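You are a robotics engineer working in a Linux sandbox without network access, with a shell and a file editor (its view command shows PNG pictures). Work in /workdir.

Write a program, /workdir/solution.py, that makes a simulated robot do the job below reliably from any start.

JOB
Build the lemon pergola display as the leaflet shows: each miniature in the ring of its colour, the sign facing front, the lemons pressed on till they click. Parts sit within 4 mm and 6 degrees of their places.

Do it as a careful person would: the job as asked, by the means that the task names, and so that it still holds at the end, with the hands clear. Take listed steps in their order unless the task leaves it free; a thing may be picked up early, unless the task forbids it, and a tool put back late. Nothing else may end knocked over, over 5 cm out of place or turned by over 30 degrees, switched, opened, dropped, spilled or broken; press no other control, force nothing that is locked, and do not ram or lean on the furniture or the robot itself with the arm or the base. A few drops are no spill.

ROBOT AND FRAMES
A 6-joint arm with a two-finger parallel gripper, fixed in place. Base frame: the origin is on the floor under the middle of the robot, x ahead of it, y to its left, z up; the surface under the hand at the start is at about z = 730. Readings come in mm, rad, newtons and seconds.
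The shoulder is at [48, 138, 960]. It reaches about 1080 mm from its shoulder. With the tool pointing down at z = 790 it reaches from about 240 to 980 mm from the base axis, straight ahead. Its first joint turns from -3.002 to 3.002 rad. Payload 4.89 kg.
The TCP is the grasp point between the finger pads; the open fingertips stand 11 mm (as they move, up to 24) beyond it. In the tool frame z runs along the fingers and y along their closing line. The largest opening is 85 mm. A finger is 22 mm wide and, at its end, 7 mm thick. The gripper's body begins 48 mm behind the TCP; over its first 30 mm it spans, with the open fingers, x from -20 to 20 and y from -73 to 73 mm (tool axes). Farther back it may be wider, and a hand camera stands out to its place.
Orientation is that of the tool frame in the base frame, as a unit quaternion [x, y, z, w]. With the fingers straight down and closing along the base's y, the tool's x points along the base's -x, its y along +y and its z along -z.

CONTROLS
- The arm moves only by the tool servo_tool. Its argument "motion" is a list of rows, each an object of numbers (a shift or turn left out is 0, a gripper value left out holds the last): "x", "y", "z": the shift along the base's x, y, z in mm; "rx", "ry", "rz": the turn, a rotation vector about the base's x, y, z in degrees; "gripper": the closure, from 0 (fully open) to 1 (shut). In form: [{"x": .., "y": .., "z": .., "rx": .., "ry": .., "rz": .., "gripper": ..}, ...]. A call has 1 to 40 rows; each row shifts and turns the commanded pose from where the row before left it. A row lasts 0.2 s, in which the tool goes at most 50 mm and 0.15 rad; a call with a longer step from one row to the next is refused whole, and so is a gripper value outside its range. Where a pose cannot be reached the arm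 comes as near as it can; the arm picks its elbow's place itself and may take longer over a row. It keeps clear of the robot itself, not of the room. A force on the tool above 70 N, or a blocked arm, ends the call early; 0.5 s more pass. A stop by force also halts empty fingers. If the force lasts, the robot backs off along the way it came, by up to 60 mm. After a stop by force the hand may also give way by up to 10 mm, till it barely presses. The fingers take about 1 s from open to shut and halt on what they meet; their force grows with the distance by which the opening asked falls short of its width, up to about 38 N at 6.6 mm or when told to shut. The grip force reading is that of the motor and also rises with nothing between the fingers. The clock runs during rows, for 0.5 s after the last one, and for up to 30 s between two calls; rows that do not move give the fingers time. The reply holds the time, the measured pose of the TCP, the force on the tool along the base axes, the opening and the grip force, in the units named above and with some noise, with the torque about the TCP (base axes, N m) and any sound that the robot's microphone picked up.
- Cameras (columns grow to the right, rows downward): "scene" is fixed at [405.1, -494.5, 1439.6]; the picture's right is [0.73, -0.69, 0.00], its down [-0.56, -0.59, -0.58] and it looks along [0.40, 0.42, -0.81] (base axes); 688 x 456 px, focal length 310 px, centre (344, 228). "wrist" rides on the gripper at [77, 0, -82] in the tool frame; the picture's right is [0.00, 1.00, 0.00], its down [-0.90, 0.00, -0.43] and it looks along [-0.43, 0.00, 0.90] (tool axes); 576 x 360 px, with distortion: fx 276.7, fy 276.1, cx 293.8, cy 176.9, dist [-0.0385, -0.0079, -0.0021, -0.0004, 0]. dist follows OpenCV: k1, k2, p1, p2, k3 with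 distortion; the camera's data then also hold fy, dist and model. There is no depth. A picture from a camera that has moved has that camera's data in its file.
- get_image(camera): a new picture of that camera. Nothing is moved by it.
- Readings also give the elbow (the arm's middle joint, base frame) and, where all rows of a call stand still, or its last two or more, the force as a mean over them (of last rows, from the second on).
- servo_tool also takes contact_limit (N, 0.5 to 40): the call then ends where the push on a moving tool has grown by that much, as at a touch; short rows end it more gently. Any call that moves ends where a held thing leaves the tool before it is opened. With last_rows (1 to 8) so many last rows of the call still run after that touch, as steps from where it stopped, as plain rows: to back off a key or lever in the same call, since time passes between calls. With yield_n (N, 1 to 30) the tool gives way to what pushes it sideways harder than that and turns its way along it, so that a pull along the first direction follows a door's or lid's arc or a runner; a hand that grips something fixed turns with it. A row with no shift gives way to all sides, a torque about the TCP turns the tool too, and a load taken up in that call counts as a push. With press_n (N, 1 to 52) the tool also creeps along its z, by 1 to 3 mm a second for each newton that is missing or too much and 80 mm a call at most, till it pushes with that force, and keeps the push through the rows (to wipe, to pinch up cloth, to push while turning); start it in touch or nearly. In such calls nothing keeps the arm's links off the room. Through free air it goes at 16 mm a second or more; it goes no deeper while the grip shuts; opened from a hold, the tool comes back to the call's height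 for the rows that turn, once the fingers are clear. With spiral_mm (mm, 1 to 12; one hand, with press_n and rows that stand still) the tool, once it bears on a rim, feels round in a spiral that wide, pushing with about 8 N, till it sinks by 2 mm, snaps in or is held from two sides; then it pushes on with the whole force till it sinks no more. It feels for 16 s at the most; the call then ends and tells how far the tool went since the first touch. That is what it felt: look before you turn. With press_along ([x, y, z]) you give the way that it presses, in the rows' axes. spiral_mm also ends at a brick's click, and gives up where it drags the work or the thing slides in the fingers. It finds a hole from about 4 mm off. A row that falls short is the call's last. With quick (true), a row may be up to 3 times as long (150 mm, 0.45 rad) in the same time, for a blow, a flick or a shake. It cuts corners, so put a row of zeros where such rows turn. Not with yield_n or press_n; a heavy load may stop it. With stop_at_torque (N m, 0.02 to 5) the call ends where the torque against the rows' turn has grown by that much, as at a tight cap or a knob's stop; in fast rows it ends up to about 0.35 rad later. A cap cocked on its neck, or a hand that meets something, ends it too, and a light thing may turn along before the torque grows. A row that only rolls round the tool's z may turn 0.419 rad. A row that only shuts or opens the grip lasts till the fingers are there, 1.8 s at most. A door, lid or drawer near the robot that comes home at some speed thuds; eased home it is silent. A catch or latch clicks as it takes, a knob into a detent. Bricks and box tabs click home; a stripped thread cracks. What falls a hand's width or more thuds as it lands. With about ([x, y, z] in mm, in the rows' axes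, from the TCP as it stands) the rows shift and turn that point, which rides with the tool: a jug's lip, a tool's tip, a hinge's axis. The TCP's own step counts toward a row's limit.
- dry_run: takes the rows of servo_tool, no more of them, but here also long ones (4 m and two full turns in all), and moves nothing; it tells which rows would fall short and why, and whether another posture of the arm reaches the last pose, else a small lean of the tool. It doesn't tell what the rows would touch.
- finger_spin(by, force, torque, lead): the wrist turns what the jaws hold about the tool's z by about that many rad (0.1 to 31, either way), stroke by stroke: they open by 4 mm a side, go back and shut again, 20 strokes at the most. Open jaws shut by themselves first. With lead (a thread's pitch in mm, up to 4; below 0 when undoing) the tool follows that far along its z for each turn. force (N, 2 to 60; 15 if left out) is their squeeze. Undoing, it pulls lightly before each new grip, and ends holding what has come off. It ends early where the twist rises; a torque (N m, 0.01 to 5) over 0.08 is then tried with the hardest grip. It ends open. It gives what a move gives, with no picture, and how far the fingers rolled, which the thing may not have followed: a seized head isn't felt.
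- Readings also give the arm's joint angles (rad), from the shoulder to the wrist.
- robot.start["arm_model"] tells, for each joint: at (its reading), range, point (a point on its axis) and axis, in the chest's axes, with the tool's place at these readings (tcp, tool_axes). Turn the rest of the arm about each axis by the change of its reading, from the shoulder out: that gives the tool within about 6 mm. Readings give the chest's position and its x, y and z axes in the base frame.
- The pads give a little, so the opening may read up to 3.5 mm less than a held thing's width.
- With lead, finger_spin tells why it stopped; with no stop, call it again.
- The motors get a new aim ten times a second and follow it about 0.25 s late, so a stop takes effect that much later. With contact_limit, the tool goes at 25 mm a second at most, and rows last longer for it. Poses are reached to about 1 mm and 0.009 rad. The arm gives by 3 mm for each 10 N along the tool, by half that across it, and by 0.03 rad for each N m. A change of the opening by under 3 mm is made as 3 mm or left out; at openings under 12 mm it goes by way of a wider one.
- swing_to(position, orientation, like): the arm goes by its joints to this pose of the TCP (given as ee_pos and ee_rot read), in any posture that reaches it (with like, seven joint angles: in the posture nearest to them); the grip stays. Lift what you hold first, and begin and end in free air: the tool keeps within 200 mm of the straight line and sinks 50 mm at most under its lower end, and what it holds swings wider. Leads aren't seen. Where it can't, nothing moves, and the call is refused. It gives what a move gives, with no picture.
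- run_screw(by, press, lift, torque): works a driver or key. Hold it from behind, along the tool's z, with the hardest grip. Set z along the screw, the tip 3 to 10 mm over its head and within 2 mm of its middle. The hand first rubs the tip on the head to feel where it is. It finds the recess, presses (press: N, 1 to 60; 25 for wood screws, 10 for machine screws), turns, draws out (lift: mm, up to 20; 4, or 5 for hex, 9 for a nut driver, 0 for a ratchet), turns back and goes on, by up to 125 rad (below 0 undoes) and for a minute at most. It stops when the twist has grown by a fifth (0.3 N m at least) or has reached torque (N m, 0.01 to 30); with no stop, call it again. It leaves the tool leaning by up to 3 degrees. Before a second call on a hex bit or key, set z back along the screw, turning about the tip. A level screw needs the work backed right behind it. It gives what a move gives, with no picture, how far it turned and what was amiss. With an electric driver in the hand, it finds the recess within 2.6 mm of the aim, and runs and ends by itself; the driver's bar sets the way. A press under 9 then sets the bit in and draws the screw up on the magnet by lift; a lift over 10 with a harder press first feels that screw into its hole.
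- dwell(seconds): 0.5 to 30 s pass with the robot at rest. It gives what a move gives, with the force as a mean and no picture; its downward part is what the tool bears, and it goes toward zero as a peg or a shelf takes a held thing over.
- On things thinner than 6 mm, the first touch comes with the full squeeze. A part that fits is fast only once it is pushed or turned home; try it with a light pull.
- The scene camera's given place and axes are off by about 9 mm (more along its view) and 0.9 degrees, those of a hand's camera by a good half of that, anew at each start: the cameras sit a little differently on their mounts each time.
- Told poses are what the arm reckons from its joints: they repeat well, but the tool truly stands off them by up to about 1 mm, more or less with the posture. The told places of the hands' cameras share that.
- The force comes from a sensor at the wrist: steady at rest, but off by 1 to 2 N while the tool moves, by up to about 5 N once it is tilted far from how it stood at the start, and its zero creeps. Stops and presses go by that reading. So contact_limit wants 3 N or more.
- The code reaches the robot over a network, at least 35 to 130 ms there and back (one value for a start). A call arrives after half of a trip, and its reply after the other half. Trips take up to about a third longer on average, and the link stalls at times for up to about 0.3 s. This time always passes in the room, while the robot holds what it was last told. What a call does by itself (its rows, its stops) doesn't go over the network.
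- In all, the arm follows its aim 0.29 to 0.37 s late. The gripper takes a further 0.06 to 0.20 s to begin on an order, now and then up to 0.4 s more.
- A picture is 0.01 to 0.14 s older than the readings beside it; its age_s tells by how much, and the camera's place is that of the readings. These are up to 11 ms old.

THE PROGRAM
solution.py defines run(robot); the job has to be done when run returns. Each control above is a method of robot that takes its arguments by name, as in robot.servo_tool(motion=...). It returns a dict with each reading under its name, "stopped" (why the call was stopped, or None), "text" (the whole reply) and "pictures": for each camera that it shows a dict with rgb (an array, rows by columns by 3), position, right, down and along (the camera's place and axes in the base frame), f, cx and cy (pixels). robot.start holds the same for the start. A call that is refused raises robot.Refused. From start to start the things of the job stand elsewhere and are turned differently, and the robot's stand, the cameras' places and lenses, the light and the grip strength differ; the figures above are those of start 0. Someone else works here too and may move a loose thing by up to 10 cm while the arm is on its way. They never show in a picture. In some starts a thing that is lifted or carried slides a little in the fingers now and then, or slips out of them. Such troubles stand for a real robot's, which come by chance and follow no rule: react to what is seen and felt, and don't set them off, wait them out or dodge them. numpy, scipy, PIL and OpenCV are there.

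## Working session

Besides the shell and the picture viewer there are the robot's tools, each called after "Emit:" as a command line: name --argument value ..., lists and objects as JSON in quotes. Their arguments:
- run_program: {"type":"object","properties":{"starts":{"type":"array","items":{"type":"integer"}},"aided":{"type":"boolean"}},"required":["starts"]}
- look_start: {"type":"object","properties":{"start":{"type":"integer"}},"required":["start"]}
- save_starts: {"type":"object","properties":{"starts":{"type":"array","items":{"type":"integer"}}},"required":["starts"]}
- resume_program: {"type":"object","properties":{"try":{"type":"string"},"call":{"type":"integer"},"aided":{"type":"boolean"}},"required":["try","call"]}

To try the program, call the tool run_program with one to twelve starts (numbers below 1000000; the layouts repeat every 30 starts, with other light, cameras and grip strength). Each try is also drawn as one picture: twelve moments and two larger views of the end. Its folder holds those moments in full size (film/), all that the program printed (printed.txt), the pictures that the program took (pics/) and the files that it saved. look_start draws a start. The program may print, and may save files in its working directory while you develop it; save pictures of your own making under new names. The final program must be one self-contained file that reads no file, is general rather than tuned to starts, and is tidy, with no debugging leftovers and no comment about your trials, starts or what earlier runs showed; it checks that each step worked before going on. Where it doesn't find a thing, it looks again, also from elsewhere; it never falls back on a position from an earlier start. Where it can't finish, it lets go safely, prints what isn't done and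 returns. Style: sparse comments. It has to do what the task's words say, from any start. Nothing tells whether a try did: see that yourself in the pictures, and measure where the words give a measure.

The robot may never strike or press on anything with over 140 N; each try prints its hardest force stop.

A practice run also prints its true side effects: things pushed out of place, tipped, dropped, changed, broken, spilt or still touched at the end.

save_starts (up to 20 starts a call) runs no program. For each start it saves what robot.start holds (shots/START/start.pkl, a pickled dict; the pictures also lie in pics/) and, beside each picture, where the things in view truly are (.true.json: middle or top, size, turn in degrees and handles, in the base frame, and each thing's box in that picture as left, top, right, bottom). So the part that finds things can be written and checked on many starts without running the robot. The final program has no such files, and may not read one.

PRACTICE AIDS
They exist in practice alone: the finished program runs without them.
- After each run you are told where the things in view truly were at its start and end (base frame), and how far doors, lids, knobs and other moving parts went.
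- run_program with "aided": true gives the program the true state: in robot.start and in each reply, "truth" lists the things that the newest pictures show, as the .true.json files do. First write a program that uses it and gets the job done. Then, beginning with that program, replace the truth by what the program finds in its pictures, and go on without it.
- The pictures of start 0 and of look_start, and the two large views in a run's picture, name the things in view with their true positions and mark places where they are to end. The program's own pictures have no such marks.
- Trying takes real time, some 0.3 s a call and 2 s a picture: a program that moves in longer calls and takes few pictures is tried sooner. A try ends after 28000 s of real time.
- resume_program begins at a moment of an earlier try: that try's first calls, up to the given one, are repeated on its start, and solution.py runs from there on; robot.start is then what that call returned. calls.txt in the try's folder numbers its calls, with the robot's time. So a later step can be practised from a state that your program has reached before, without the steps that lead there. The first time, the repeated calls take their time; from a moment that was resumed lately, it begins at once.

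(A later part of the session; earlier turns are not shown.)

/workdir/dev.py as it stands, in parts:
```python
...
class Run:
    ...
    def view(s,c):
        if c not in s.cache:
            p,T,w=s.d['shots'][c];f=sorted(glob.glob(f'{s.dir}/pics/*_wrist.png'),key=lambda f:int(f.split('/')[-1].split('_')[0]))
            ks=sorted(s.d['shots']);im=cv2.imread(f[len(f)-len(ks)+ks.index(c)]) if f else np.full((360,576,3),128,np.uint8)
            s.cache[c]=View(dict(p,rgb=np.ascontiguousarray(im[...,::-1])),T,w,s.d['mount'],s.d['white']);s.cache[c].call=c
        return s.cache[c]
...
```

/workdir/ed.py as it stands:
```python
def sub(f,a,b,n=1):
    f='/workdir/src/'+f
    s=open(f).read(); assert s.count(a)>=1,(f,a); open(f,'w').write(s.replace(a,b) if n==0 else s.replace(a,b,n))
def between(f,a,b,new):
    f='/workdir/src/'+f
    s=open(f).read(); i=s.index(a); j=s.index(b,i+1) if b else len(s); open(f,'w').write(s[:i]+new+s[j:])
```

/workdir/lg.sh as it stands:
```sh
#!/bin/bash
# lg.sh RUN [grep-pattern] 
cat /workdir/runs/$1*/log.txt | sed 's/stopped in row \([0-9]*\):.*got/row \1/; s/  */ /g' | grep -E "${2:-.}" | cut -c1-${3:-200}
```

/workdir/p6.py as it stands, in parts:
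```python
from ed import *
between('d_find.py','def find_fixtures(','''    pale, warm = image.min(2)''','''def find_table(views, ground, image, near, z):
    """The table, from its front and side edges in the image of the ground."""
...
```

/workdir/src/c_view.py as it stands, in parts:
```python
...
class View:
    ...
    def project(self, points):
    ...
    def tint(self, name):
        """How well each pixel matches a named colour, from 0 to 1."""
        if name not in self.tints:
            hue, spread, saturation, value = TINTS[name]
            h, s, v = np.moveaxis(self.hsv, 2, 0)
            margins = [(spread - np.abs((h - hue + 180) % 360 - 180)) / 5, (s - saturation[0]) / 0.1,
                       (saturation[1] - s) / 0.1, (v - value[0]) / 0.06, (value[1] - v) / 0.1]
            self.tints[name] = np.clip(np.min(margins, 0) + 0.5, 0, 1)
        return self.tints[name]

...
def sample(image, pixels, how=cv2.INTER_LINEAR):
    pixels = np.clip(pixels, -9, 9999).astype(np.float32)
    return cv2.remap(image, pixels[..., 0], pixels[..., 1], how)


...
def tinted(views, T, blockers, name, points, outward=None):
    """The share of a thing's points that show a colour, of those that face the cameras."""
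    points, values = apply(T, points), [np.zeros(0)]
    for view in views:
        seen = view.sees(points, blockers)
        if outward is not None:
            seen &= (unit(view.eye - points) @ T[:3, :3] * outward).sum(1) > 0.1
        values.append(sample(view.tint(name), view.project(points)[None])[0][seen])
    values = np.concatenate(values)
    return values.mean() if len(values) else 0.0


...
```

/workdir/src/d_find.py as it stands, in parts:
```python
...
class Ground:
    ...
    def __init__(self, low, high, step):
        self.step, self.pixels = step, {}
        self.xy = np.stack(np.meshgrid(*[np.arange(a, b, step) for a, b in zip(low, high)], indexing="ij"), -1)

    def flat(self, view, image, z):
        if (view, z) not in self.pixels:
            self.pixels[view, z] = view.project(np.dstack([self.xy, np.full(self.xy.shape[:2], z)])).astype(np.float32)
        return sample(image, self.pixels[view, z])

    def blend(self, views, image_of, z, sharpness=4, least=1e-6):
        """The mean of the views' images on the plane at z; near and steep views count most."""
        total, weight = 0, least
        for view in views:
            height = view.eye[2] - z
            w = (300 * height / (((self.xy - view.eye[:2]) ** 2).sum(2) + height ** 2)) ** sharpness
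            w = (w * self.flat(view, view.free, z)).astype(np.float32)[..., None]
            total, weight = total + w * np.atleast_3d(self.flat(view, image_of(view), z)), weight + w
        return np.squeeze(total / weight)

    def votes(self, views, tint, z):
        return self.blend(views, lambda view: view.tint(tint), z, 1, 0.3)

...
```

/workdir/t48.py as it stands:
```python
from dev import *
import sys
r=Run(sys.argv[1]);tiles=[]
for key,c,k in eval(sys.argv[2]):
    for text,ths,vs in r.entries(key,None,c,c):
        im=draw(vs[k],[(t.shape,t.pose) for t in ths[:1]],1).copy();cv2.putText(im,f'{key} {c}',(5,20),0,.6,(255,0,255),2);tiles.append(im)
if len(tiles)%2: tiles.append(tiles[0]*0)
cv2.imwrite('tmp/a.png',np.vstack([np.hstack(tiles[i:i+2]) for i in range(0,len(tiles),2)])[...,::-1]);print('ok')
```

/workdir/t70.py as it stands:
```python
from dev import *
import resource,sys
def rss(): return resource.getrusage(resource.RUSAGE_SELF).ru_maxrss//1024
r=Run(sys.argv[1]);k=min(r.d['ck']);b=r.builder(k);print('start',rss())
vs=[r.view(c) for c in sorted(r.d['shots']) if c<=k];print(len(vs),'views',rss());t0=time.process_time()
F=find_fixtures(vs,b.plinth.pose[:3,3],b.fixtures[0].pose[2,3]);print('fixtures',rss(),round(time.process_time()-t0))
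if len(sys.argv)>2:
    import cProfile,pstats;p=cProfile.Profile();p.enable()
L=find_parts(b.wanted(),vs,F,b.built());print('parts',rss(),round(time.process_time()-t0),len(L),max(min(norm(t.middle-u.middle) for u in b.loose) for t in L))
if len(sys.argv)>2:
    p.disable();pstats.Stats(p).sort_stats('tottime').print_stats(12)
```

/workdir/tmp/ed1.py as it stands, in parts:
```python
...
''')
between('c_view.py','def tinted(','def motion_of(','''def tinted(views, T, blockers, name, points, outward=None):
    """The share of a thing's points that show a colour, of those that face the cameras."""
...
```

```bash
cd /workdir && cat > e4.py <<'E'
from ed import *
sub('d_find.py','''indexing="ij"), -1)

''','''indexing="ij"), -1)
        self.knots = cv2.resize(self.xy, (self.xy.shape[1] // 4, self.xy.shape[0] // 4))

''')
between('d_find.py','''            self.pixels[view, z] = view.project''','''    def blend(''','''            points = np.dstack([self.knots, np.full(self.knots.shape[:2], z)])
            self.pixels[view, z] = view.project(points).astype(np.float32)
        return sample(image, cv2.resize(self.pixels[view, z], self.xy.shape[1::-1]))

''')
sub('d_find.py','lambda view: view.tint(tint), z, 1, 0.3)','lambda view: view.tint(tint), z, 1, 0.3) / 255')
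sub('c_view.py','from 0 to 1."""','from 0 to 255."""')
sub('c_view.py','np.clip(np.min(margins, 0) + 0.5, 0, 1)','np.uint8(255 * np.clip(np.min(margins, 0) + 0.5, 0, 1))')
sub('c_view.py','return values.mean() if','return values.mean() / 255 if')
E
python3 e4.py; grep -n "\.tint(" src/*.py; python3 t70.py 051_start36; rm -rf runs/051_start3[789] runs/051_start42; ./lg.sh 051_start40 . 140 | awk '($1>=459 && $1<=480)|| ($1>=580 && $1<=620)' | grep -v "creep\|in hand";  python3 t48.py 051_start40 "[('measure',587,0),('measure',587,1),('hover',590,0)]"; ./lg.sh 051_start44 . 140 | awk '($1>=380 && $1<=445)' | grep -v "track"
```

```text
src/c_view.py:185:        values.append(sample(view.tint(name), view.project(points)[None])[0][seen])
src/d_find.py:54:        return self.blend(views, lambda view: view.tint(tint), z, 1, 0.3) / 255
start 114
14 views 238
fixtures 322 3
parts 386 28 20 0.17466963043776298
 459 956.9 track [0.1 -0.2 -0.3] 0.03 [0.90 163]
 459 956.9 measure rafter [-0.3 -0.4 -0.2] 0.86 merit 0.81
 459 956.9 --- checkpoint 15 cpu 258.56
 463 966.3 track [-0.1 0.0 0.0] 0.02 [0.92 105]
 463 966.3 measure beam [-0.5 -0.6 0.5] 0.70 merit 0.29
 463 966.3 measure beam [-0.2 0.3 0.4] 0.29 merit 0.89
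 463 966.3 gauge [-0.4 -0.7 -0.2 0.6] STRAIGHTEN
 466 972.1 hover [0.3 0.1 1.0] merit 0.88
 468 977.9 shut 16.00 [-0.8 0.2 0.2] [0.1 -0.8 0.5]
 471 981.4 straightened None [-0.5 -0.3 0.2]
 477 991.3 track [0.4 0.3 0.3] -0.03 [0.93 88]
 477 991.3 measure beam [-0.5 -0.5 0.2] 0.88 merit 0.66
 477 991.3 measure beam [-0.3 -0.2 1.0] 0.45 merit 0.87
 477 991.3 gauge [-0.5 -0.6 -0.3 0.1] 
 583 1222.8 track [-0.1 0.1 -0.1] -0.03 [0.87 100]
 583 1222.8 measure lemon [-0.3 -0.3 0.4] 3.41 merit 0.66
 583 1222.8 --- checkpoint 17 cpu 320.11
 587 1229.0 track [0.3 -0.4 0.5] 0.03 [0.93 140]
 587 1229.0 measure beam [-0.3 -4.4 -1.7] 13.22 merit 0.40
 587 1229.0 gauge [-0.3 -4.6] STRAIGHTEN
 590 1236.3 hover [-0.0 -0.1 0.3] merit 0.07
 590 1236.3 TROUBLE the beam is not where it was
 614 1266.0 surveyed 3 3 [-0.4 0.5 -0.2]
 614 1266.0 --- checkpoint 17 cpu 325.94
 618 1275.3 track [0.0 -0.2 -0.1] 0.03 [0.94 144]
 618 1275.3 measure beam [0.3 -0.1 0.3] 0.44 merit 0.47
 618 1275.3 gauge [0.3 -0.2] 
ok
 380 807.5 inspect beam [944.6 -444.5 738.6] [-0.3 -0.3 -0.0] tilt 179.43 merit 0.85
 380 807.5 stage beam 8.64 tilts 30.02 60.00 open 30 [-12.6 0.0 -21.3] to [708.6 133.6 860.3]
 383 829.1 hover [0.1 0.1 -0.1] merit 0.81
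 385 835.3 shut 16.00 [0.0 -0.6 1.7] [-0.1 0.7 -0.0]
 390 848.7 in hand 0 [0.0 0.0 0.0] [0.1 -0.0 0.1] merit 0.52
 390 848.7 in hand 0.05 [-2.0 0.0 1.1] [0.0 -1.2 -0.0] merit 0.82
 390 848.7 in hand 0.17 [0.2 0.1 -0.8] [0.0 -1.3 -0.0] merit 0.84
 391 850.6 creep [1.2 -1.3 0.5] [0.4 4.4 -3.0]
 392 851.9 creep [0.8 -0.5 -0.6] [-0.3 2.0 -1.6]
 393 853.1 creep [-0.5 -0.1 -0.4] [-0.3 2.0 -1.6]
 394 854.3 creep [0.2 0.4 0.5] [1.2 2.9 -2.5]
 396 860.2 set down -1.21
 398 864.3 --- checkpoint 11 cpu 235.50
 398 864.3 tight way 0.30
 402 875.9 measure post [0.1 0.1 0.1] 0.06 merit 1.00
 406 885.9 measure post [-0.0 0.2 0.1] 0.05 merit 0.96
 406 885.9 gauge [0.0 0.1 -0.1 0.2] 
 410 897.3 inspect beam [697.9 115.0 873.3] [0.1 0.1 1.6] tilt 90.02 merit 0.78
 410 897.3 plan 8.38 tilts 45.02 45.00 open 30 [29.5 -0.0 19.7]
 413 911.3 hover [-0.2 0.4 -0.0] merit 0.68
 415 917.5 shut 16.00 [-0.1 2.0 -1.6] [0.3 0.4 -1.2]
 420 927.8 in hand 0 [-0.0 -0.1 -0.0] [-0.0 0.0 -0.1] merit 0.51
 420 927.8 in hand 0.05 [-0.2 -0.1 -0.2] [-0.1 0.1 -0.1] merit 0.64
 420 927.8 in hand 0.17 [0.4 -0.1 -0.9] [-0.1 0.0 -0.1] merit 0.72
 422 929.6 creep [-1.0 0.0 -8.6] [2.4 -3.1 1.1]
 423 932.2 creep [0.1 0.2 0.2] [2.4 -3.1 1.1]
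 426 934.8 threaded True -6.34 [0.8 0.3 -0.4] [-0.3 0.3 -0.2]
 431 941.2 in hand 0 [0.0 -0.0 -0.0] [-0.0 -0.1 0.0] merit 0.64
 431 941.2 in hand 0.05 [0.0 -0.0 0.0] [-0.0 -0.1 -0.0] merit 0.66
 431 941.2 in hand 0.17 [0.7 -0.0 -0.7] [-0.0 -0.1 -0.0] merit 0.72
 433 943.1 creep [-0.9 0.0 -8.4] [2.5 -4.3 1.4]
 434 945.4 creep [0.3 -0.5 0.3] [2.5 -4.3 1.4]
 435 946.6 creep [0.2 -0.3 0.2] [2.5 -4.3 1.4]
 436 947.8 creep [-0.3 0.8 -0.7] [2.5 -4.3 1.4]
 440 951.6 threaded True -0.00 [1.2 -0.8 -0.4] [0.7 0.8 0.5]
 441 956.9 lowered high 0.27 [-0.1 -0.1] [1.0 -0.1 0.3] [0.0 0.0 0.0]
```

View /workdir/tmp/a.png

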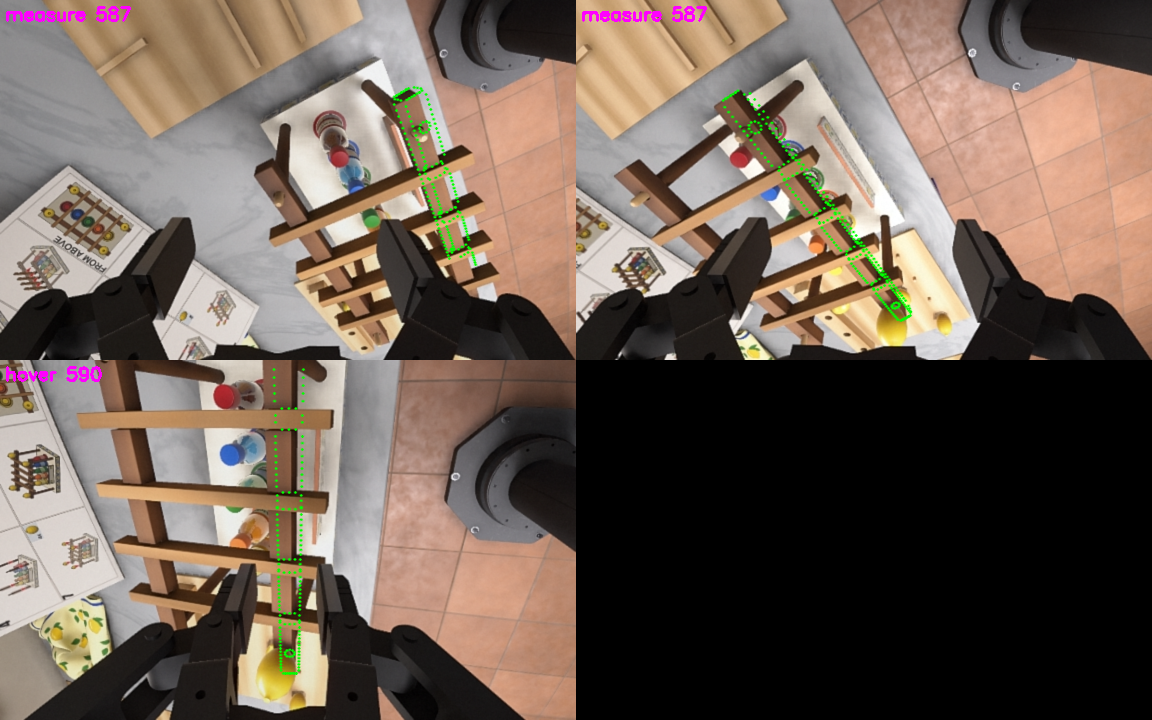

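```bash
cd /workdir && ls && wc -l src/*.py && cat mk.py && cat ck.py
```

```text
cal0.py
ck.py
dev.py
dev0.py
e1.py
e2.py
e3.py
e4.py
ed.py
ex.py
ex.sh
exlib.py
exp1.py
exp2.py
exp3.py
exp4.py
exp5.py
lg.sh
lib.py
m1.py
m2.py
mk.py
p1.py
p2.py
p3.py
p4.py
p5.py
p6.py
par.sh
pics
runs
shots
show.py
sm.sh
solution.py
src
src_bak1
src_bak2
src_bak3
src_bak4
src_bak5
src_bak6
src_bak7
start0
t1.py
t10.py
t11.py
t12.py
t13.py
t14.py
t15.py
t16.py
t17.py
t18.py
t19.py
t2.py
t20.py
t21.py
t22.py
t23.py
t24.py
t25.py
t26.py
t27.py
t28.py
t29.py
t3.py
t30.py
t31.py
t32.py
t33.py
t34.py
t35.py
t36.py
t37.py
t4.py
t40.py
t41.py
t42.py
t43.py
t44.py
t45.py
t46.py
t47.py
t48.py
t49.py
t5.py
t50.py
t51.py
t52.py
t53.py
t54.py
t55.py
t56.py
t57.py
t58.py
t59.py
t6.py
t60.py
t61.py
t62.py
t63.py
t64.py
t65.py
t66.py
t67.py
t68.py
t69.py
t7.py
t70.py
t8.py
t9.py
tmp
tools.py
   157 src/a_base.py
   204 src/b_shapes.py
   256 src/c_view.py
   364 src/d_find.py
   169 src/e_arm.py
   142 src/f_plan.py
   270 src/g_bench.py
   658 src/h_build.py
    73 src/z_dev.py
  2293 total
"""mk.py [final | RUN CALL]"""
import sys,glob,re
lib=''.join(open(f).read() for f in sorted(glob.glob('/workdir/src/[a-y]_*.py')))
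if sys.argv[1:]==['final']:
    out=''.join(l for l in lib.splitlines(True) if '# DEV' not in l)
else:
    res=(sys.argv[1],int(sys.argv[2]),int(sys.argv[-1])) if len(sys.argv)>2 else None
    out=lib+open('/workdir/src/z_dev.py').read()+f'RESUME = {res!r}\n'
compile(out,'solution.py','exec');open('/workdir/solution.py','w').write(out);print(len(out.splitlines()),'lines')
import sys,glob,re,cv2,numpy as np
tiles=[]
for d in sorted(glob.glob(f'runs/{sys.argv[1]}_start*'),key=lambda d:int(d.split('start')[1])):
    try: L=open(d+'/log.txt').read().splitlines()
    except FileNotFoundError: L=[]
    if L:
        W=[l.replace('[',' ').replace(']',' ').split() for l in L if re.match(r' *\d+ +\d',l)]
        last=max(int(w[0]) for w in W if 'checkpoint' in w)
        M=[w for w in W if w[2]=='measure' and int(w[0])>last]
        off=[(round(float(np.linalg.norm([float(x) for x in w[-6:-3]])),1),float(w[-3]),float(w[-1]),w[3]) for w in M if w[4]!='miniature' and float(w[-1])>.3]
        print(d[5:],'snaps',sum('heard: snap' in l and 'SOUND' in l for l in L),'| final',len(M),'worst off',max(off,default=0),'askew',max(off,key=lambda o:o[1],default=0))
        for l in L:
            if re.search('TROUBLE|CRASH|STRAIGHTEN|tight|SOUND.*(thud|crash|pop)|STOP(?!.*held thing)',l) or ('threaded' in l and (abs(float(l.split()[4]))>.7 or 'False' in l)): print('   ',' '.join(l.split()[:1]+l.split()[2:])[:110])
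    im=cv2.imread(d+'/film.png');tiles.append((d,im))
print(tiles[0][1].shape)
```

```bash
cd /workdir && sed -n 1,520p src/h_build.py
```

```text
# ---------------------------------------------------------------- handling

BACK, LIFT = 65.0, 40.0
# Where to feel for a part's place, along the finger pads and across them.
JOGS = [(0, 0), (0, 0), (2.3, 0), (-2.3, 0), (0, 1.2), (0, -1.2), (4.6, 0), (-4.6, 0)]


def between_pads(shape, T):
    """A part's pose in the tool frame, once the closing pads have centred it and turned it flat against them."""
    if shape is LEMON:
        R = np.eye(4)
    elif isinstance(shape, Turned):
        R = swing(T[:3, 2], T[:3, 2] * [1, 0, 1])
    else:
        face = T[:3, 1 + np.abs(T[1, 1:3]).argmax()]
        R = swing(face, Y * np.sign(face[1]))
    T = shift(z=15) @ R @ shift(z=-15) @ T
    return shift(y=-apply(T, shape.middle)[1]) @ T


def starts_for(thing, askew):
    """The poses, with their costs, that a part may be taken for: closing fingers turn a bar that they meet askew."""
    if isinstance(thing.shape, Turned):
        return [(0, T) for T in variants(thing.shape, thing.pose)]
    if thing.shape is SIGN and quarter_of(thing):
        return [(0, thing.pose), (2, settled(thing).pose)]
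    return [(abs(a) / 5, rolled(thing.shape, thing.pose, a)) for a in range(-askew, askew + 1, 7)]


class Handler(Bench):
    """Takes parts up and puts them down."""

    def inspect(self, thing):
        """Looks at a loose part from two sides and updates it and its neighbours; gives the views."""
        views = self.look_twice(thing)
        z, blockers = self.fixtures[0].pose[2, 3], self.standing(thing)
        place = shift(*thing.middle[:2], z) @ turn(Z, heading(thing.pose[:, 2 if thing.shape is LEMON else 0]))
        under = boxes_of([*self.fixtures[2:], self.plinth])
        rivals = [Thing(thing.shape, T) for T in ways_to_rest(thing.shape, place, under)]
        seen, merit = identify([thing] + rivals, views, blockers, 7.0, True)
        note('inspect', thing, seen.middle, seen.middle - thing.middle, 'tilt', angle(seen.pose[:3, 2], Z), 'merit', merit, things=[seen], views=views)  # DEV
        if merit < merit_needed(seen, self.fixtures):
            self.misses.append(copy.copy(thing))
            raise Trouble(f"the {thing} is not where it was")
        thing.pose = seen.pose
        for other in self.neighbours(thing, 50):
            blockers = self.standing(other)
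            seen = refit(other, views, blockers, 3.0, 0.5)
            if merit_of(seen, views, blockers) > max(other.shape.likely, merit_of(other, views, blockers) + 0.05):
                other.pose = seen.pose
        return views

    def neighbours(self, thing, reach):
        gaps = [(gap(t.boxes, apply(thing.pose, thing.shape.skin), reach), t) for t in self.loose if t is not thing]
        return [t for room, t in sorted(gaps, key=lambda g: g[0]) if room < reach]

    def lying_on(self, thing):
        """The loose parts that a thing would take along when it is lifted."""
        above = np.vstack([apply(shift(z=z) @ thing.pose, thing.shape.skin) for z in (8, 16, 24)])
        return [t for t in self.neighbours(thing, 20) if gap(t.boxes, above) < -2 and t.middle[2] > thing.middle[2]]

    def best_pose(self, choices, opening, boxes, rise, bound):
        """Of choices (cost, tool pose), the cheapest at which the hand can come, grip and leave."""
        options, now = [], self.arm.kin.solve(self.arm.aim)
        for cost, T in choices:
            cost += (angle(T[:3, 2], -Z) / 30) ** 2 + sum(max(0, 4 - norm(T[:3, 3] - p) / 15) for p in self.snags)
            q = self.arm.kin.solve(T) if cost < bound else None
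            if q is not None:
                wrist = 0.1 * abs(q[5]) + (0 if now is None else 0.05 * abs(q[5] - now[5]))
                options.append((cost + wrist + 3 * (abs(q[5]) > 2.85 or q[4] < 0.4), T))
        best = (bound, None)
        for cost, T in sorted(options, key=lambda o: o[0]):
            if cost >= best[0]:
                break
            ways = (shift(z=rise) @ T, T @ shift(z=-BACK), shift(z=6) @ T, T @ shift(z=-25), shift(z=rise / 2) @ T)
            reached = all(self.arm.kin.solve(P) is not None for P in ways[:2])
            room = np.inf if reached and self.clearance(T, opening, boxes) > 0.7 else 0
            for P in ways:
                if room > 1:
                    room = min(room, self.clearance(P, opening, boxes))
            if room > 1 and cost + max(0, 16 / room - 2) < best[0]:
                best = cost + max(0, 16 / room - 2), T
        return best

    def effort(self, thing, boxes, bound=30.0, holds=None, askew=35):
        """The cost of the easiest way to take a part from among the boxes."""
        starts = starts_for(thing, askew)
        for hold in holds_for(thing.shape, quarter_of(thing)) if holds is None else holds:
            if hold.cost < bound:
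                tools = [(cost + hold.cost, T @ hold.tool) for cost, T in starts]
                bound = self.best_pose(tools, hold.opening, boxes, LIFT, bound)[0]
        return bound

    def plan(self, thing, goals, rise, askew=14, bound=30.0, later=()):
        """The best way to take a part to one of the goals: (cost, hold, pose to pick, pose to place), or None.

        The hand has to keep clear of the boxes in later, too, at the goal.
        """
        boxes, starts, best = self.obstacles(thing), starts_for(thing, askew), None
        for hold in holds_for(thing.shape, quarter_of(thing)):
            if hold.cost >= bound:
                break
            first, pick = self.best_pose([(cost + 1.5 * self.failed[hold], T @ hold.tool) for cost, T in starts],
                                         hold.opening, boxes, LIFT, bound - hold.cost)
            if pick is not None:
                second, place = self.best_pose([(0, T @ hold.tool) for T in goals], hold.opening, boxes + list(later),
                                               rise, bound - hold.cost - first)
                if place is not None:
                    bound = hold.cost + first + second
                    best = bound, hold, pick, place
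        return best

    def seize(self, thing, hold, T, views):
        """Grips a part with the tool at T."""
        arm, self.hold = self.arm, hold
        arm.grip(hold.opening)
        self.travel(T @ shift(z=-BACK))
        arm.resync()
        view, blockers = self.look(), self.standing(thing)
        seen = refit(thing, views + [view], blockers, doubt=0.3)
        merit = merit_of(seen, [view], blockers)
        note('hover', seen.middle - thing.middle, 'merit', merit, things=[seen], views=[view])  # DEV
        if merit < 0.6 * thing.shape.likely and support(seen.shape, seen.pose, [view], blockers)[0] < 0.5:
            raise Trouble(f"the {thing} is not where it was")
        T, thing.pose = shift(*seen.middle - thing.middle) @ T, seen.pose
        near = T @ shift(z=8 - BACK)
        arm.send(arm.path(arm.aim, near, 8) + arm.path(near, T, 5), contact_limit=6)
        if apply(inv(T), arm.pose[:3, 3])[2] < -3.5:
            self.snags.append(T[:3, 3])
            arm.go(T @ shift(z=-BACK), 10)
            raise Trouble(f"the fingers met something on their way to the {thing}")
        arm.grip(0)
        note('shut', arm.opening, arm.reply["force"], (arm.pose - T)[:3, 3])  # DEV
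        if not 0.6 * hold.width < arm.opening < hold.width + 7.5:
            arm.grip(max(hold.opening, arm.opening + 8))
            arm.go(T @ shift(z=-BACK), 10)
            raise Trouble(f"the fingers did not close on the {thing}")
        seat = between_pads(thing.shape, inv(arm.pose) @ thing.pose)
        self.held = Thing(thing.shape, nearest_variant(thing.shape, seat, inv(hold.tool)), thing.colour)

    def pick(self, thing, hold, T, views):
        """Grips a loose part with the tool at T and lifts it."""
        self.seize(thing, hold, T, views)
        self.loose.remove(thing)
        self.origin = self.in_hand().pose
        if not self.arm.go(shift(z=LIFT) @ self.arm.aim, 5, contact_limit=30):
            raise Trouble(f"the {thing} did not come away")

    def in_hand(self):
        """The held part, in the base frame."""
        return Thing(self.held.shape, self.arm.pose @ self.held.pose, self.held.colour)

    def holding(self):
        return self.held is not None and self.arm.opening > 0.55 * self.hold.width

    def fit_in_hand(self, view, level, down, swivel, start=np.eye(4)):
        """The held part's pose in a view and its support, if it may have slid and swivelled between the pads."""
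        part, pads = self.in_hand(), self.arm.pose @ shift(z=15)
        pads = placed(swing(pads[:3, 2], np.cross(pads[:3, 1], np.cross(pads[:3, 1], Z))) @ pads, pads[:3, 3])
        return fit(part.shape, part.pose @ start, [view], (level, 0.25, down, 0.004, swivel, 0.004), 10 * (down > 1),
                   self.standing(), pads)

    def sight(self, T):
        """Finds how the part sits in the fingers, from pictures at T and beside it; gives the support for that."""
        boxes, views = self.obstacles(), []
        asides = [shift(x, y, 8) @ T for x, y in product((-9, 9), repeat=2)]
        for pose in (max(asides, key=lambda P: self.clearance(P, self.arm.opening, boxes, self.load())), T):
            self.travel(pose)
            if not self.holding():
                raise Trouble(f"the {self.held} has slipped out")
            views.append(self.look())
        view = copy.copy(views[1])
        view.twin = views[0]
        # One picture tells little about depth, so it must speak clearly for a slide. Of a thin part it shows too little.
        along = Z if isinstance(self.held.shape, Turned) else X
        fits, slides = [], [(0, 0, 0.15, 0.02, 0.001), (0.05, 0, 0.1, 3, 0.06), (0.17, 0, 3, 3, 0.06)]
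        slides += [(0.3, slid, 3, 3, 0.06) for slid in (-45, -30, -15, 15, 30, 45) if self.held.shape is not LEMON]
        for doubt, slid, *slack in slides[:1] if self.hold.width < 6 else slides:
            T, merit = self.fit_in_hand(view, *slack, shift(*slid * along))
            fits.append((merit - doubt, merit, T))
            part, pads = self.in_hand(), self.arm.pose @ shift(z=15)  # DEV
            if doubt < 0.2 or merit - doubt >= max(f[0] for f in fits): note('in hand', doubt, (inv(pads) @ T @ inv(part.pose) @ pads)[:3, 3], np.degrees(rotvec(inv(pads) @ T @ inv(part.pose) @ pads)), 'merit', merit, things=[Thing(part.shape, T), part], views=views)  # DEV
        self.held.pose = inv(self.arm.pose) @ max(fits, key=lambda f: f[0])[2]
        return max(f[1] for f in fits)

    def release(self):
        """Opens the fingers and draws them back; gives the part as it was let go."""
        self.arm.ease()
        part = self.in_hand()
        self.arm.grip(max(self.hold.opening, self.arm.opening + 7))
        self.held = None
        self.arm.go(self.arm.aim @ shift(z=-BACK), 10)
        return part

    def set_down(self, goal):
        """Puts the held part down at a pose, as a loose part."""
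        self.sight(shift(z=LIFT) @ goal @ inv(self.held.pose))
        T = goal @ inv(self.held.pose)
        self.travel(shift(z=25) @ T)
        self.arm.creep(shift(z=25) @ T, self.held.pose[:3, 3])
        self.arm.push(4, 27.5)
        note('set down', self.arm.pose[2, 3] - T[2, 3])  # DEV
        feelers = np.vstack([self.load(), hand_skin(round(self.arm.opening))[0][0]])
        if apply(self.arm.pose, feelers)[:, 2].min() > apply(T, self.load())[:, 2].min() + 6:
            self.arm.go(shift(z=LIFT) @ T, 10)
            raise Trouble(f"the {self.held} met something on its way down")
        self.loose.append(settled(self.release()))

    def free_places(self, thing, R):
        """Poses with the turn R, at any heading, on bare stretches of the table and the trays; handiest first."""
        shape, places = thing.shape, []
        points = apply(R, skin([(np.eye(4), shape.size / 2)], 20))
        topples = isinstance(shape, Turned) or on_end(Thing(shape, R))
        for ground in (self.fixtures[0], *self.fixtures[2:]):
            B, half = ground.boxes[0]
            others = [b for b in self.obstacles(thing) if b[0][2, 3] + b[1][2] > B[2, 3] + half[2] + 2]
            far = [min(half[0], 380 - half[0]), half[1]]
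            edge = max(45, 0.6 * np.ptp(points[:, 2])) if topples and ground.shape is TABLE else 12
            for x, y, yaw in product(*[np.arange(-h, f, 35) for h, f in zip(half, far)], range(0, 180, 30)):
                T = shift(x, y, half[2] - points[:, 2].min()) @ turn(Z, yaw)
                flat = apply(T, points)[:, :2]
                reach = norm((B @ T)[:2, 3] - self.arm.kin.base[:2])
                if 420 < reach < 880 and (flat > edge - half[:2]).all() and (flat < np.subtract(far, edge)).all():
                    room = gap(others, apply(B @ T, points), 60)
                    if room > 12 and norm((B @ T)[:2, 3] - thing.middle[:2]) > 40:
                        apart = min(norm((B @ T - self.plinth.pose)[:2, 3]), 350)
                        inland = min((B @ T - self.fixtures[0].pose)[0, 3], 160) if topples else 0
                        places.append((abs(reach - 640) / 10 - room - apart / 5 - inland / 4, B @ T))
        return [T @ turn(Z, yaw) @ R @ shift(*-shape.middle)
                for _, T in sorted(places, key=lambda p: p[0]) for yaw in (0, 180)]

    def brink_places(self, sign):
        """Poses upright across the table's front edge, where a level hand can hold the sign's end by its edges."""
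        poses = [self.fixtures[0].pose @ shift(y=y) @ turn(Z, yaw) @ shift(x=28) @ turn(Z, side)
                 for y, yaw, side in product(range(-350, 401, 50), (0, -20, 20), (0, 180))]
        return [T for T in poses if gap(self.standing(sign), apply(T, SIGN.skin)) > 8]


# ---------------------------------------------------------------- building

class Builder(Handler):
    """Puts the parts in their places, in the order of the leaflet."""

    trouble = "a part would not stay in its place"

    def track(self, views):
        """Follows the plinth, and the parts on it, in views that show it."""
        blockers = self.standing(self.plinth) + (self.in_hand().boxes if self.held else [])
        T, merit = fit(PLINTH, self.plinth.pose, views, (3, 3, 1, 0, 0, 0.02), 5, blockers)
        count = support(PLINTH, T, views, blockers)[1]
        note('  track', (T - self.plinth.pose)[:3, 3], heading(T[:, 0]) - heading(self.plinth.pose[:, 0]), (merit, count), things=[Thing(PLINTH, T)], views=views)  # DEV
        if count > 60:
            if merit < 0.45:
                raise Trouble("the plinth is not where it was")
            self.shift_display(T)

    def target(self, site):
        """The tool pose that puts the held part in its place."""
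        goal = nearest_variant(site.shape, site.pose(self.plinth.pose), self.in_hand().pose)
        return goal @ inv(self.held.pose)

    def level_sign(self, T):
        """Rests the sign on the plinth in front of its slot, which turns it straight in the fingers again."""
        arm, foot = self.arm, self.held.pose[:3, 3]
        T = shift(*-9 * self.plinth.pose[:3, 1] + SIGN_SINK * Z) @ T
        arm.go(shift(z=16) @ T, 6)
        arm.push(12, 24)
        high = (apply(arm.pose, foot) - apply(T, foot))[2]
        note('levelled', high)  # DEV
        self.held.pose = inv(arm.pose) @ shift(z=-high) @ arm.pose @ self.held.pose
        arm.go(shift(z=22) @ arm.aim, 6)

    def lead_in(self, T):
        """Wiggles one corner of the sign into the slot and up to its end, so that the other corner clears the rim."""
        def tool(end, tilt, outward, aside, high):
            move = shift(end * (65 + outward), aside, high) @ turn(Y, end * tilt) @ shift(-65 * end)
            return T @ self.held.pose @ move @ inv(self.held.pose)

        arm, boxes, near = self.arm, self.obstacles(), np.copysign(1, self.hold.tool[0, 3])
        end = max((near, -near), key=lambda end: min(2, self.clearance(tool(end, 7, 0, 0, 5), arm.opening, boxes)))
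        stops = [(7, -4, 0, 13), (7, -4, 0, 10), (7, -4, 1.1, 9), (7, -4, -1.1, 7.5), (7, -4, 1.1, 6), (7, -4, 0, 4.5),
                 (7, 1.4, 0, 4.5), (3.5, 1.7, 0, 4.5), (0, 1.7, 0, 5), (0, 0.5, 0, 3)]
        poses = [tool(end, *stop) for a, b in zip(stops, stops[1:]) for stop in np.linspace(a, b, 4)]
        arm.go(shift(z=4) @ poses[0], 6)
        arm.creep(poses[0], apply(self.held.pose, (65 * end, 0, 0)))
        arm.send([arm.aim @ inv(poses[0]) @ pose for pose in poses], contact_limit=12)
        note('led in', end, arm.reply['stopped'], arm.reply['force'], arm.reply['wrist_torque'])  # DEV

    def thread(self):
        """Lowers a beam just over the tips of its pins; tells whether it took both, as else it swivels in the fingers."""
        def seat(view):
            return inv(view.tool) @ self.fit_in_hand(view, 0.1, 3, 0.06)[0]

        before = seat(self.look())
        free = self.arm.push(5, 8)
        swivel = np.degrees(rotvec(seat(self.look()) @ inv(before))[1])
        note('threaded', free, swivel, self.arm.reply["force"], 10 * np.array(self.arm.reply["wrist_torque"]))  # DEV
        return free and abs(swivel) < 1.1

    def insert(self, site, attempt):
        """Lets the held part down into its place; tells whether it went in. Later attempts feel about for it."""
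        arm, shape = self.arm, site.shape
        self.travel(shift(z=site.sink + 12) @ self.target(site))
        self.track([self.look()])
        if shape is SIGN and attempt:
            self.level_sign(self.target(site))
        T, foot, clicks = self.target(site), self.held.pose[:3, 3].copy(), arm.clicks
        along = unit(np.cross(T[:3, 1], Z))
        T = shift(*JOGS[attempt] @ np.array([along, np.cross(Z, along)])) @ T
        if shape is SIGN:
            self.lead_in(T)
        else:
            arm.creep(shift(z=site.sink + 3) @ T, foot)
        if shape is BEAM and not self.thread():
            return False

        def high():
            return (apply(arm.pose, foot) - apply(T, foot))[2]

        def entered():
            return high() < (12 if shape is BEAM else site.sink - 2)

        def seated():
            return arm.clicks > clicks if shape is LEMON else high() < (0.8 if isinstance(shape, Turned) else 3.2)

        arm.push(5, high() + 8)
        note('lowered', 'high', high(), (apply(arm.pose, foot) - apply(T, foot))[:2], arm.reply["force"], arm.reply["wrist_torque"])  # DEV
        if not seated() and shape is not RAFTER and (entered() or shape in (BOTTLE, POST)):
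            arm.push(11, high() + 10)
            note('pushed', 'high', high(), (apply(arm.pose, foot) - apply(T, foot))[:2], arm.reply["force"], arm.reply["wrist_torque"])  # DEV
        if not seated() and entered() and (isinstance(shape, Turned) or (attempt >= 2 and shape is not RAFTER)):
            arm.push(26 if shape in (BOTTLE, POST) else 18, high() + 15)
            note('pushed hard', 'high', high(), (apply(arm.pose, foot) - apply(T, foot))[:2], arm.reply["force"], arm.reply["wrist_torque"])  # DEV
        if shape is LEMON and not seated() and high() < 6:
            # It may be let go for a harder press only if it really is on the pin.
            part = refit(self.in_hand(), [self.look()], self.standing(), 6.0, 0.5)
            return norm(part.pose[:3, 3] - apply(T, foot) - 2 * Z) < 4.5
        return seated() if shape is LEMON else -5 < high() < (5 if shape is BOTTLE else 3.2)

    def put(self, site, place):
        """Carries the held part over its place and works it in."""
        top = max(apply(t.pose, t.shape.skin)[:, 2].max() for t in self.built())
        for attempt in range(len(JOGS)):
            above = self.raised(place, place[2, 3] + top + 20 - apply(place, self.load())[:, 2].min())
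            if self.sight(above) < 0.48 and site.shape is BEAM:
                raise Trouble("the beam has slid in the fingers")
            self.track([self.view])
            if self.insert(site, attempt):
                return
            self.arm.go(shift(z=site.sink + 14) @ self.arm.aim, 4)
            place = self.target(site)
        raise Trouble(f"the {self.held} does not go in")

    def press_home(self, site):
        """Presses on top of a part with the shut fingers, a lemon until it clicks."""
        arm, part = self.arm, site.part
        tall = part.shape.skin[:, 2].max()
        top = apply(part.pose, (0, 0, tall))
        tools = [(0, shift(*top) @ downward(yaw, pitch) @ shift(z=-fingertip(0)))
                 for yaw in range(0, 360, 15) for pitch in (0, 10)]
        T = self.best_pose(tools, 0, self.obstacles(part), 20, 30)[1]
        if T is None:
            return
        self.travel(T @ shift(z=-BACK))
        arm.grip(0)
        arm.creep(shift(z=8) @ T, fingertip(0) * Z)
        arm.push(4, 30)
        seated, clicks = apply(site.pose(self.plinth.pose), (0, 0, tall))[2], arm.clicks
        note('touch', apply(arm.pose, fingertip(0) * Z)[2] - seated, arm.reply["force"])  # DEV
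        for force in (20, 35, 50) if part.shape is LEMON else (20, 35):
            arm.send([arm.aim] * 6, press_n=force, press_along=[0, 0, -1])
            high = apply(arm.pose, fingertip(0) * Z)[2] - seated
            note('press', force, 'high', high, arm.reply["force"], arm.clicks - clicks)  # DEV
            if arm.clicks > clicks or (part.shape is not LEMON and high < 1):
                break
        arm.resync()
        arm.go(shift(z=BACK) @ arm.aim, 10)
        arm.resync()
        site.clicked = part.shape is LEMON and arm.clicks > clicks

    def bears(self, site):
        return any(site in other.on for other in self.sites if other.part)

    def judge(self, site, views, slack):
        """What the views tell of a placed part: it is "good", "high", "astray" or "gone"; None where they are unclear."""
        part, shape = site.part, site.shape
        nominal, blockers = self.plinth.pose @ site.plan, self.standing(part)
        guesses = [(0, part.pose), (0.03, site.pose(self.plinth.pose))]
        if not self.bears(site):
            guesses.append((0.06, shift(z=site.sink / 2) @ guesses[1][1]))
        if shape in (POST, BEAM):
            foot = placed(nominal, apply(self.plinth.pose, (*site.plan[:2, 3], -POST_SINK)))
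            guesses += [(0.05, foot @ turn(X, lean) @ inv(foot) @ nominal) for lean in (-2.2, 2.2)]
            guesses += [(0.05, nominal @ shift(x)) for x in (-5, 5)]
        fits = [(doubt, refit(Thing(shape, T, part.colour), views, blockers, 3.0)) for doubt, T in guesses]
        seen = max(fits, key=lambda f: merit_of(f[1], views, blockers) - f[0])[1]
        merit = merit_of(seen, views, blockers)
        T = nearest_variant(shape, seen.pose, nominal)
        off = seen.middle - apply(nominal, shape.middle)
        askew = np.degrees(norm(rotvec(T @ inv(nearest_variant(shape, nominal, T)))))
        note('measure', part, inv(self.plinth.pose)[:3, :3] @ off, askew, 'merit', merit, things=[seen], views=views)  # DEV
        if merit < shape.likely:
            shown = np.mean([view.sees(apply(part.pose, shape.core), blockers) for view in views])
            faint = support(shape, seen.pose, views, blockers)[0] < 0.45
            return "gone" if merit < 0.2 and faint and shown > 0.4 else None
        part.pose = T
        cocked = shape is RAFTER and off[2] + 55 * abs(T[2, 0]) > slack + 1.3
        in_line = norm(off[:2]) < (5 if site.on else 3) and askew < 4.8 and not cocked
        if site.clicked or (in_line and abs(off[2]) < slack):
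            return "good"
        return "high" if shape is LEMON or (in_line and askew < 3 and off[2] > 0 and shape is not RAFTER) else "astray"

    def confirm(self, site, slack=2.0):
        """Checks that the part sits in its place, and presses it home where it stands high."""
        views, verdict = [self.look()], None
        for presses in range(3):
            views.append(self.look_at(site.part, views))
            self.track(views[-2:])
            verdict = self.judge(site, views[-2:], slack if presses == 0 else 3.2)
            if site.shape is LEMON and not site.clicked and verdict != "gone":
                verdict = "high"
            if verdict == "high" and presses < 2:
                self.press_home(site)
                views = [self.look()]
            elif verdict:
                break
        site.doubtful = verdict != "good"
        if verdict and site.doubtful and not self.bears(site) and (site.shape is not LEMON or verdict == "gone"):
            self.loose.append(site.part)
            site.part, site.clicked = None, False
        if verdict == "gone":
            raise Trouble(f"the {site} has fallen")

    def review(self):
        """Looks at the whole display from three sides, and near by at each part that does not seem right."""
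        views = []
        for _ in range(3):
            views.append(self.look_at(Thing(DISPLAY, self.plinth.pose), views, 270))
        self.track(views)
        for site in self.sites:
            if site.doubtful or (not self.bears(site) and self.judge(site, views, 3.2) not in ("good", None)):
                self.confirm(site, 3.2)
            elif site.shape is BEAM:
                self.judge(site, views, 3.2)
        for site in self.sites:
            if site.shape is LEMON and site.leaning(self.plinth.pose):
                self.true_up(site)

    def direct(self, thing, site):
        """The plan that takes a part straight to its place, or None."""
        if thing.kind == site.kind and not quarter_of(thing) and not self.lying_on(thing):
            return self.plan(thing, variants(site.shape, site.pose(self.plinth.pose)), site.sink + 15, bound=16)
        return None

    def choose(self, site):
        """The loose part to take next: one that lies in the site's way, or else the handiest one for it."""
        def cost(thing):
            return -1 if on_end(thing) else (self.direct(thing, site) or [99])[0]

        room = np.vstack([apply(shift(z=z) @ site.pose(self.plinth.pose), site.shape.skin) for z in (0, 15, 30)])
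        things = ([t for t in self.loose if gap(t.boxes, room) < 1]
                  or [t for t in self.loose if t.kind == site.kind])
        if not things:
            raise Trouble(f"no {Thing(site.shape, None, site.colour)} is to be seen")
        return min(things, key=cost)

    def stopovers(self, thing, site):
        """Sets of poses in which to leave a part, first those from which it can go straight to the site."""
        shape, quarter = thing.shape, quarter_of(thing)
        turns = [turn(Y, tilt) for tilt in {BOTTLE: (0, 90), LEMON: (0, 103), POST: (90,)}.get(shape, ())]
        turns = turns or [turn(X, 90 * quarter)]
        if shape is SIGN and quarter:
            # Should it turn out to stand on its head, it is laid down again, to be taken at its other end.
            turns = [turn(X, 90), turn(X, -90)]
            if abs(thing.pose[2, 2]) < 0.1:
                yield self.brink_places(thing)
        elif thing.kind == site.kind:
            boxes, goals = self.obstacles(thing), variants(shape, site.pose(self.plinth.pose))
            holds = [hold for hold in holds_for(shape) if self.best_pose(
                [(hold.cost, T @ hold.tool) for T in goals], hold.opening, boxes, site.sink + 15, 8)[0] < 8]
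            # A bar that lies on the wrong face is stood on its end, where it can be taken from another side.
            for R in [turn(Y, 90)] if quarter else turns:
                handy = (T for T in self.free_places(thing, R)[:360]
                         if all(self.effort(Thing(shape, shift(x) @ T), boxes, 9, holds, 0) < 9 for x in (20, 0)))
                yield chain.from_iterable(variants(shape, T) for T in handy) if quarter else handy
        for R in turns:
            yield self.free_places(thing, R)

    def to_come(self, thing):
        """The boxes of the parts that are yet to be placed, up to the last one of a thing's kind."""
        last = max(k for k, site in enumerate(self.sites) if site.shape is thing.shape)
        return boxes_of(Thing(site.shape, self.plinth.pose @ site.plan) for site in self.sites[:last + 1] if not site.part)

    def staging(self, thing, site):
        """The plan that takes a part to a stopover, or None."""
        if self.effort(thing, self.obstacles(thing)) >= 30:
            return None
        plans = []
        for goals in self.stopovers(thing, site):
            plans += filter(None, [self.plan(thing, list(islice(goals, 96)), LIFT, 35, later=self.to_come(thing))])
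            if plans and (plans[-1][0] < 16 or thing.shape is not LEMON):
                break
        return min(plans, key=lambda plan: plan[0], default=None)

    def precarious(self):
        """The lemons on the brink of a tray, from where a jolt could send them off the table; the worst first."""
        def brink(thing):
            inside = [tray.shape.boxes[0][1] - np.abs(apply(inv(tray.pose), thing.middle)) for tray in self.fixtures[2:]]
            return abs(max(room[:2].min() for room in inside) - 2)

        front = self.fixtures[0].pose[0, 3] + 200
        return sorted((t for t in self.loose if t.shape is LEMON and prone(t) and brink(t) < 10 and t.middle[0] < front),
                      key=brink)

    def urgent(self, site):
        """A loose part to move first: it may roll away, or would be hard to take once more of the display stands."""
        for thing in [] if site.shape is LEMON else self.precarious():
            if self.staging(thing, site):
                return thing
        boxes = self.obstacles(*self.loose)
```

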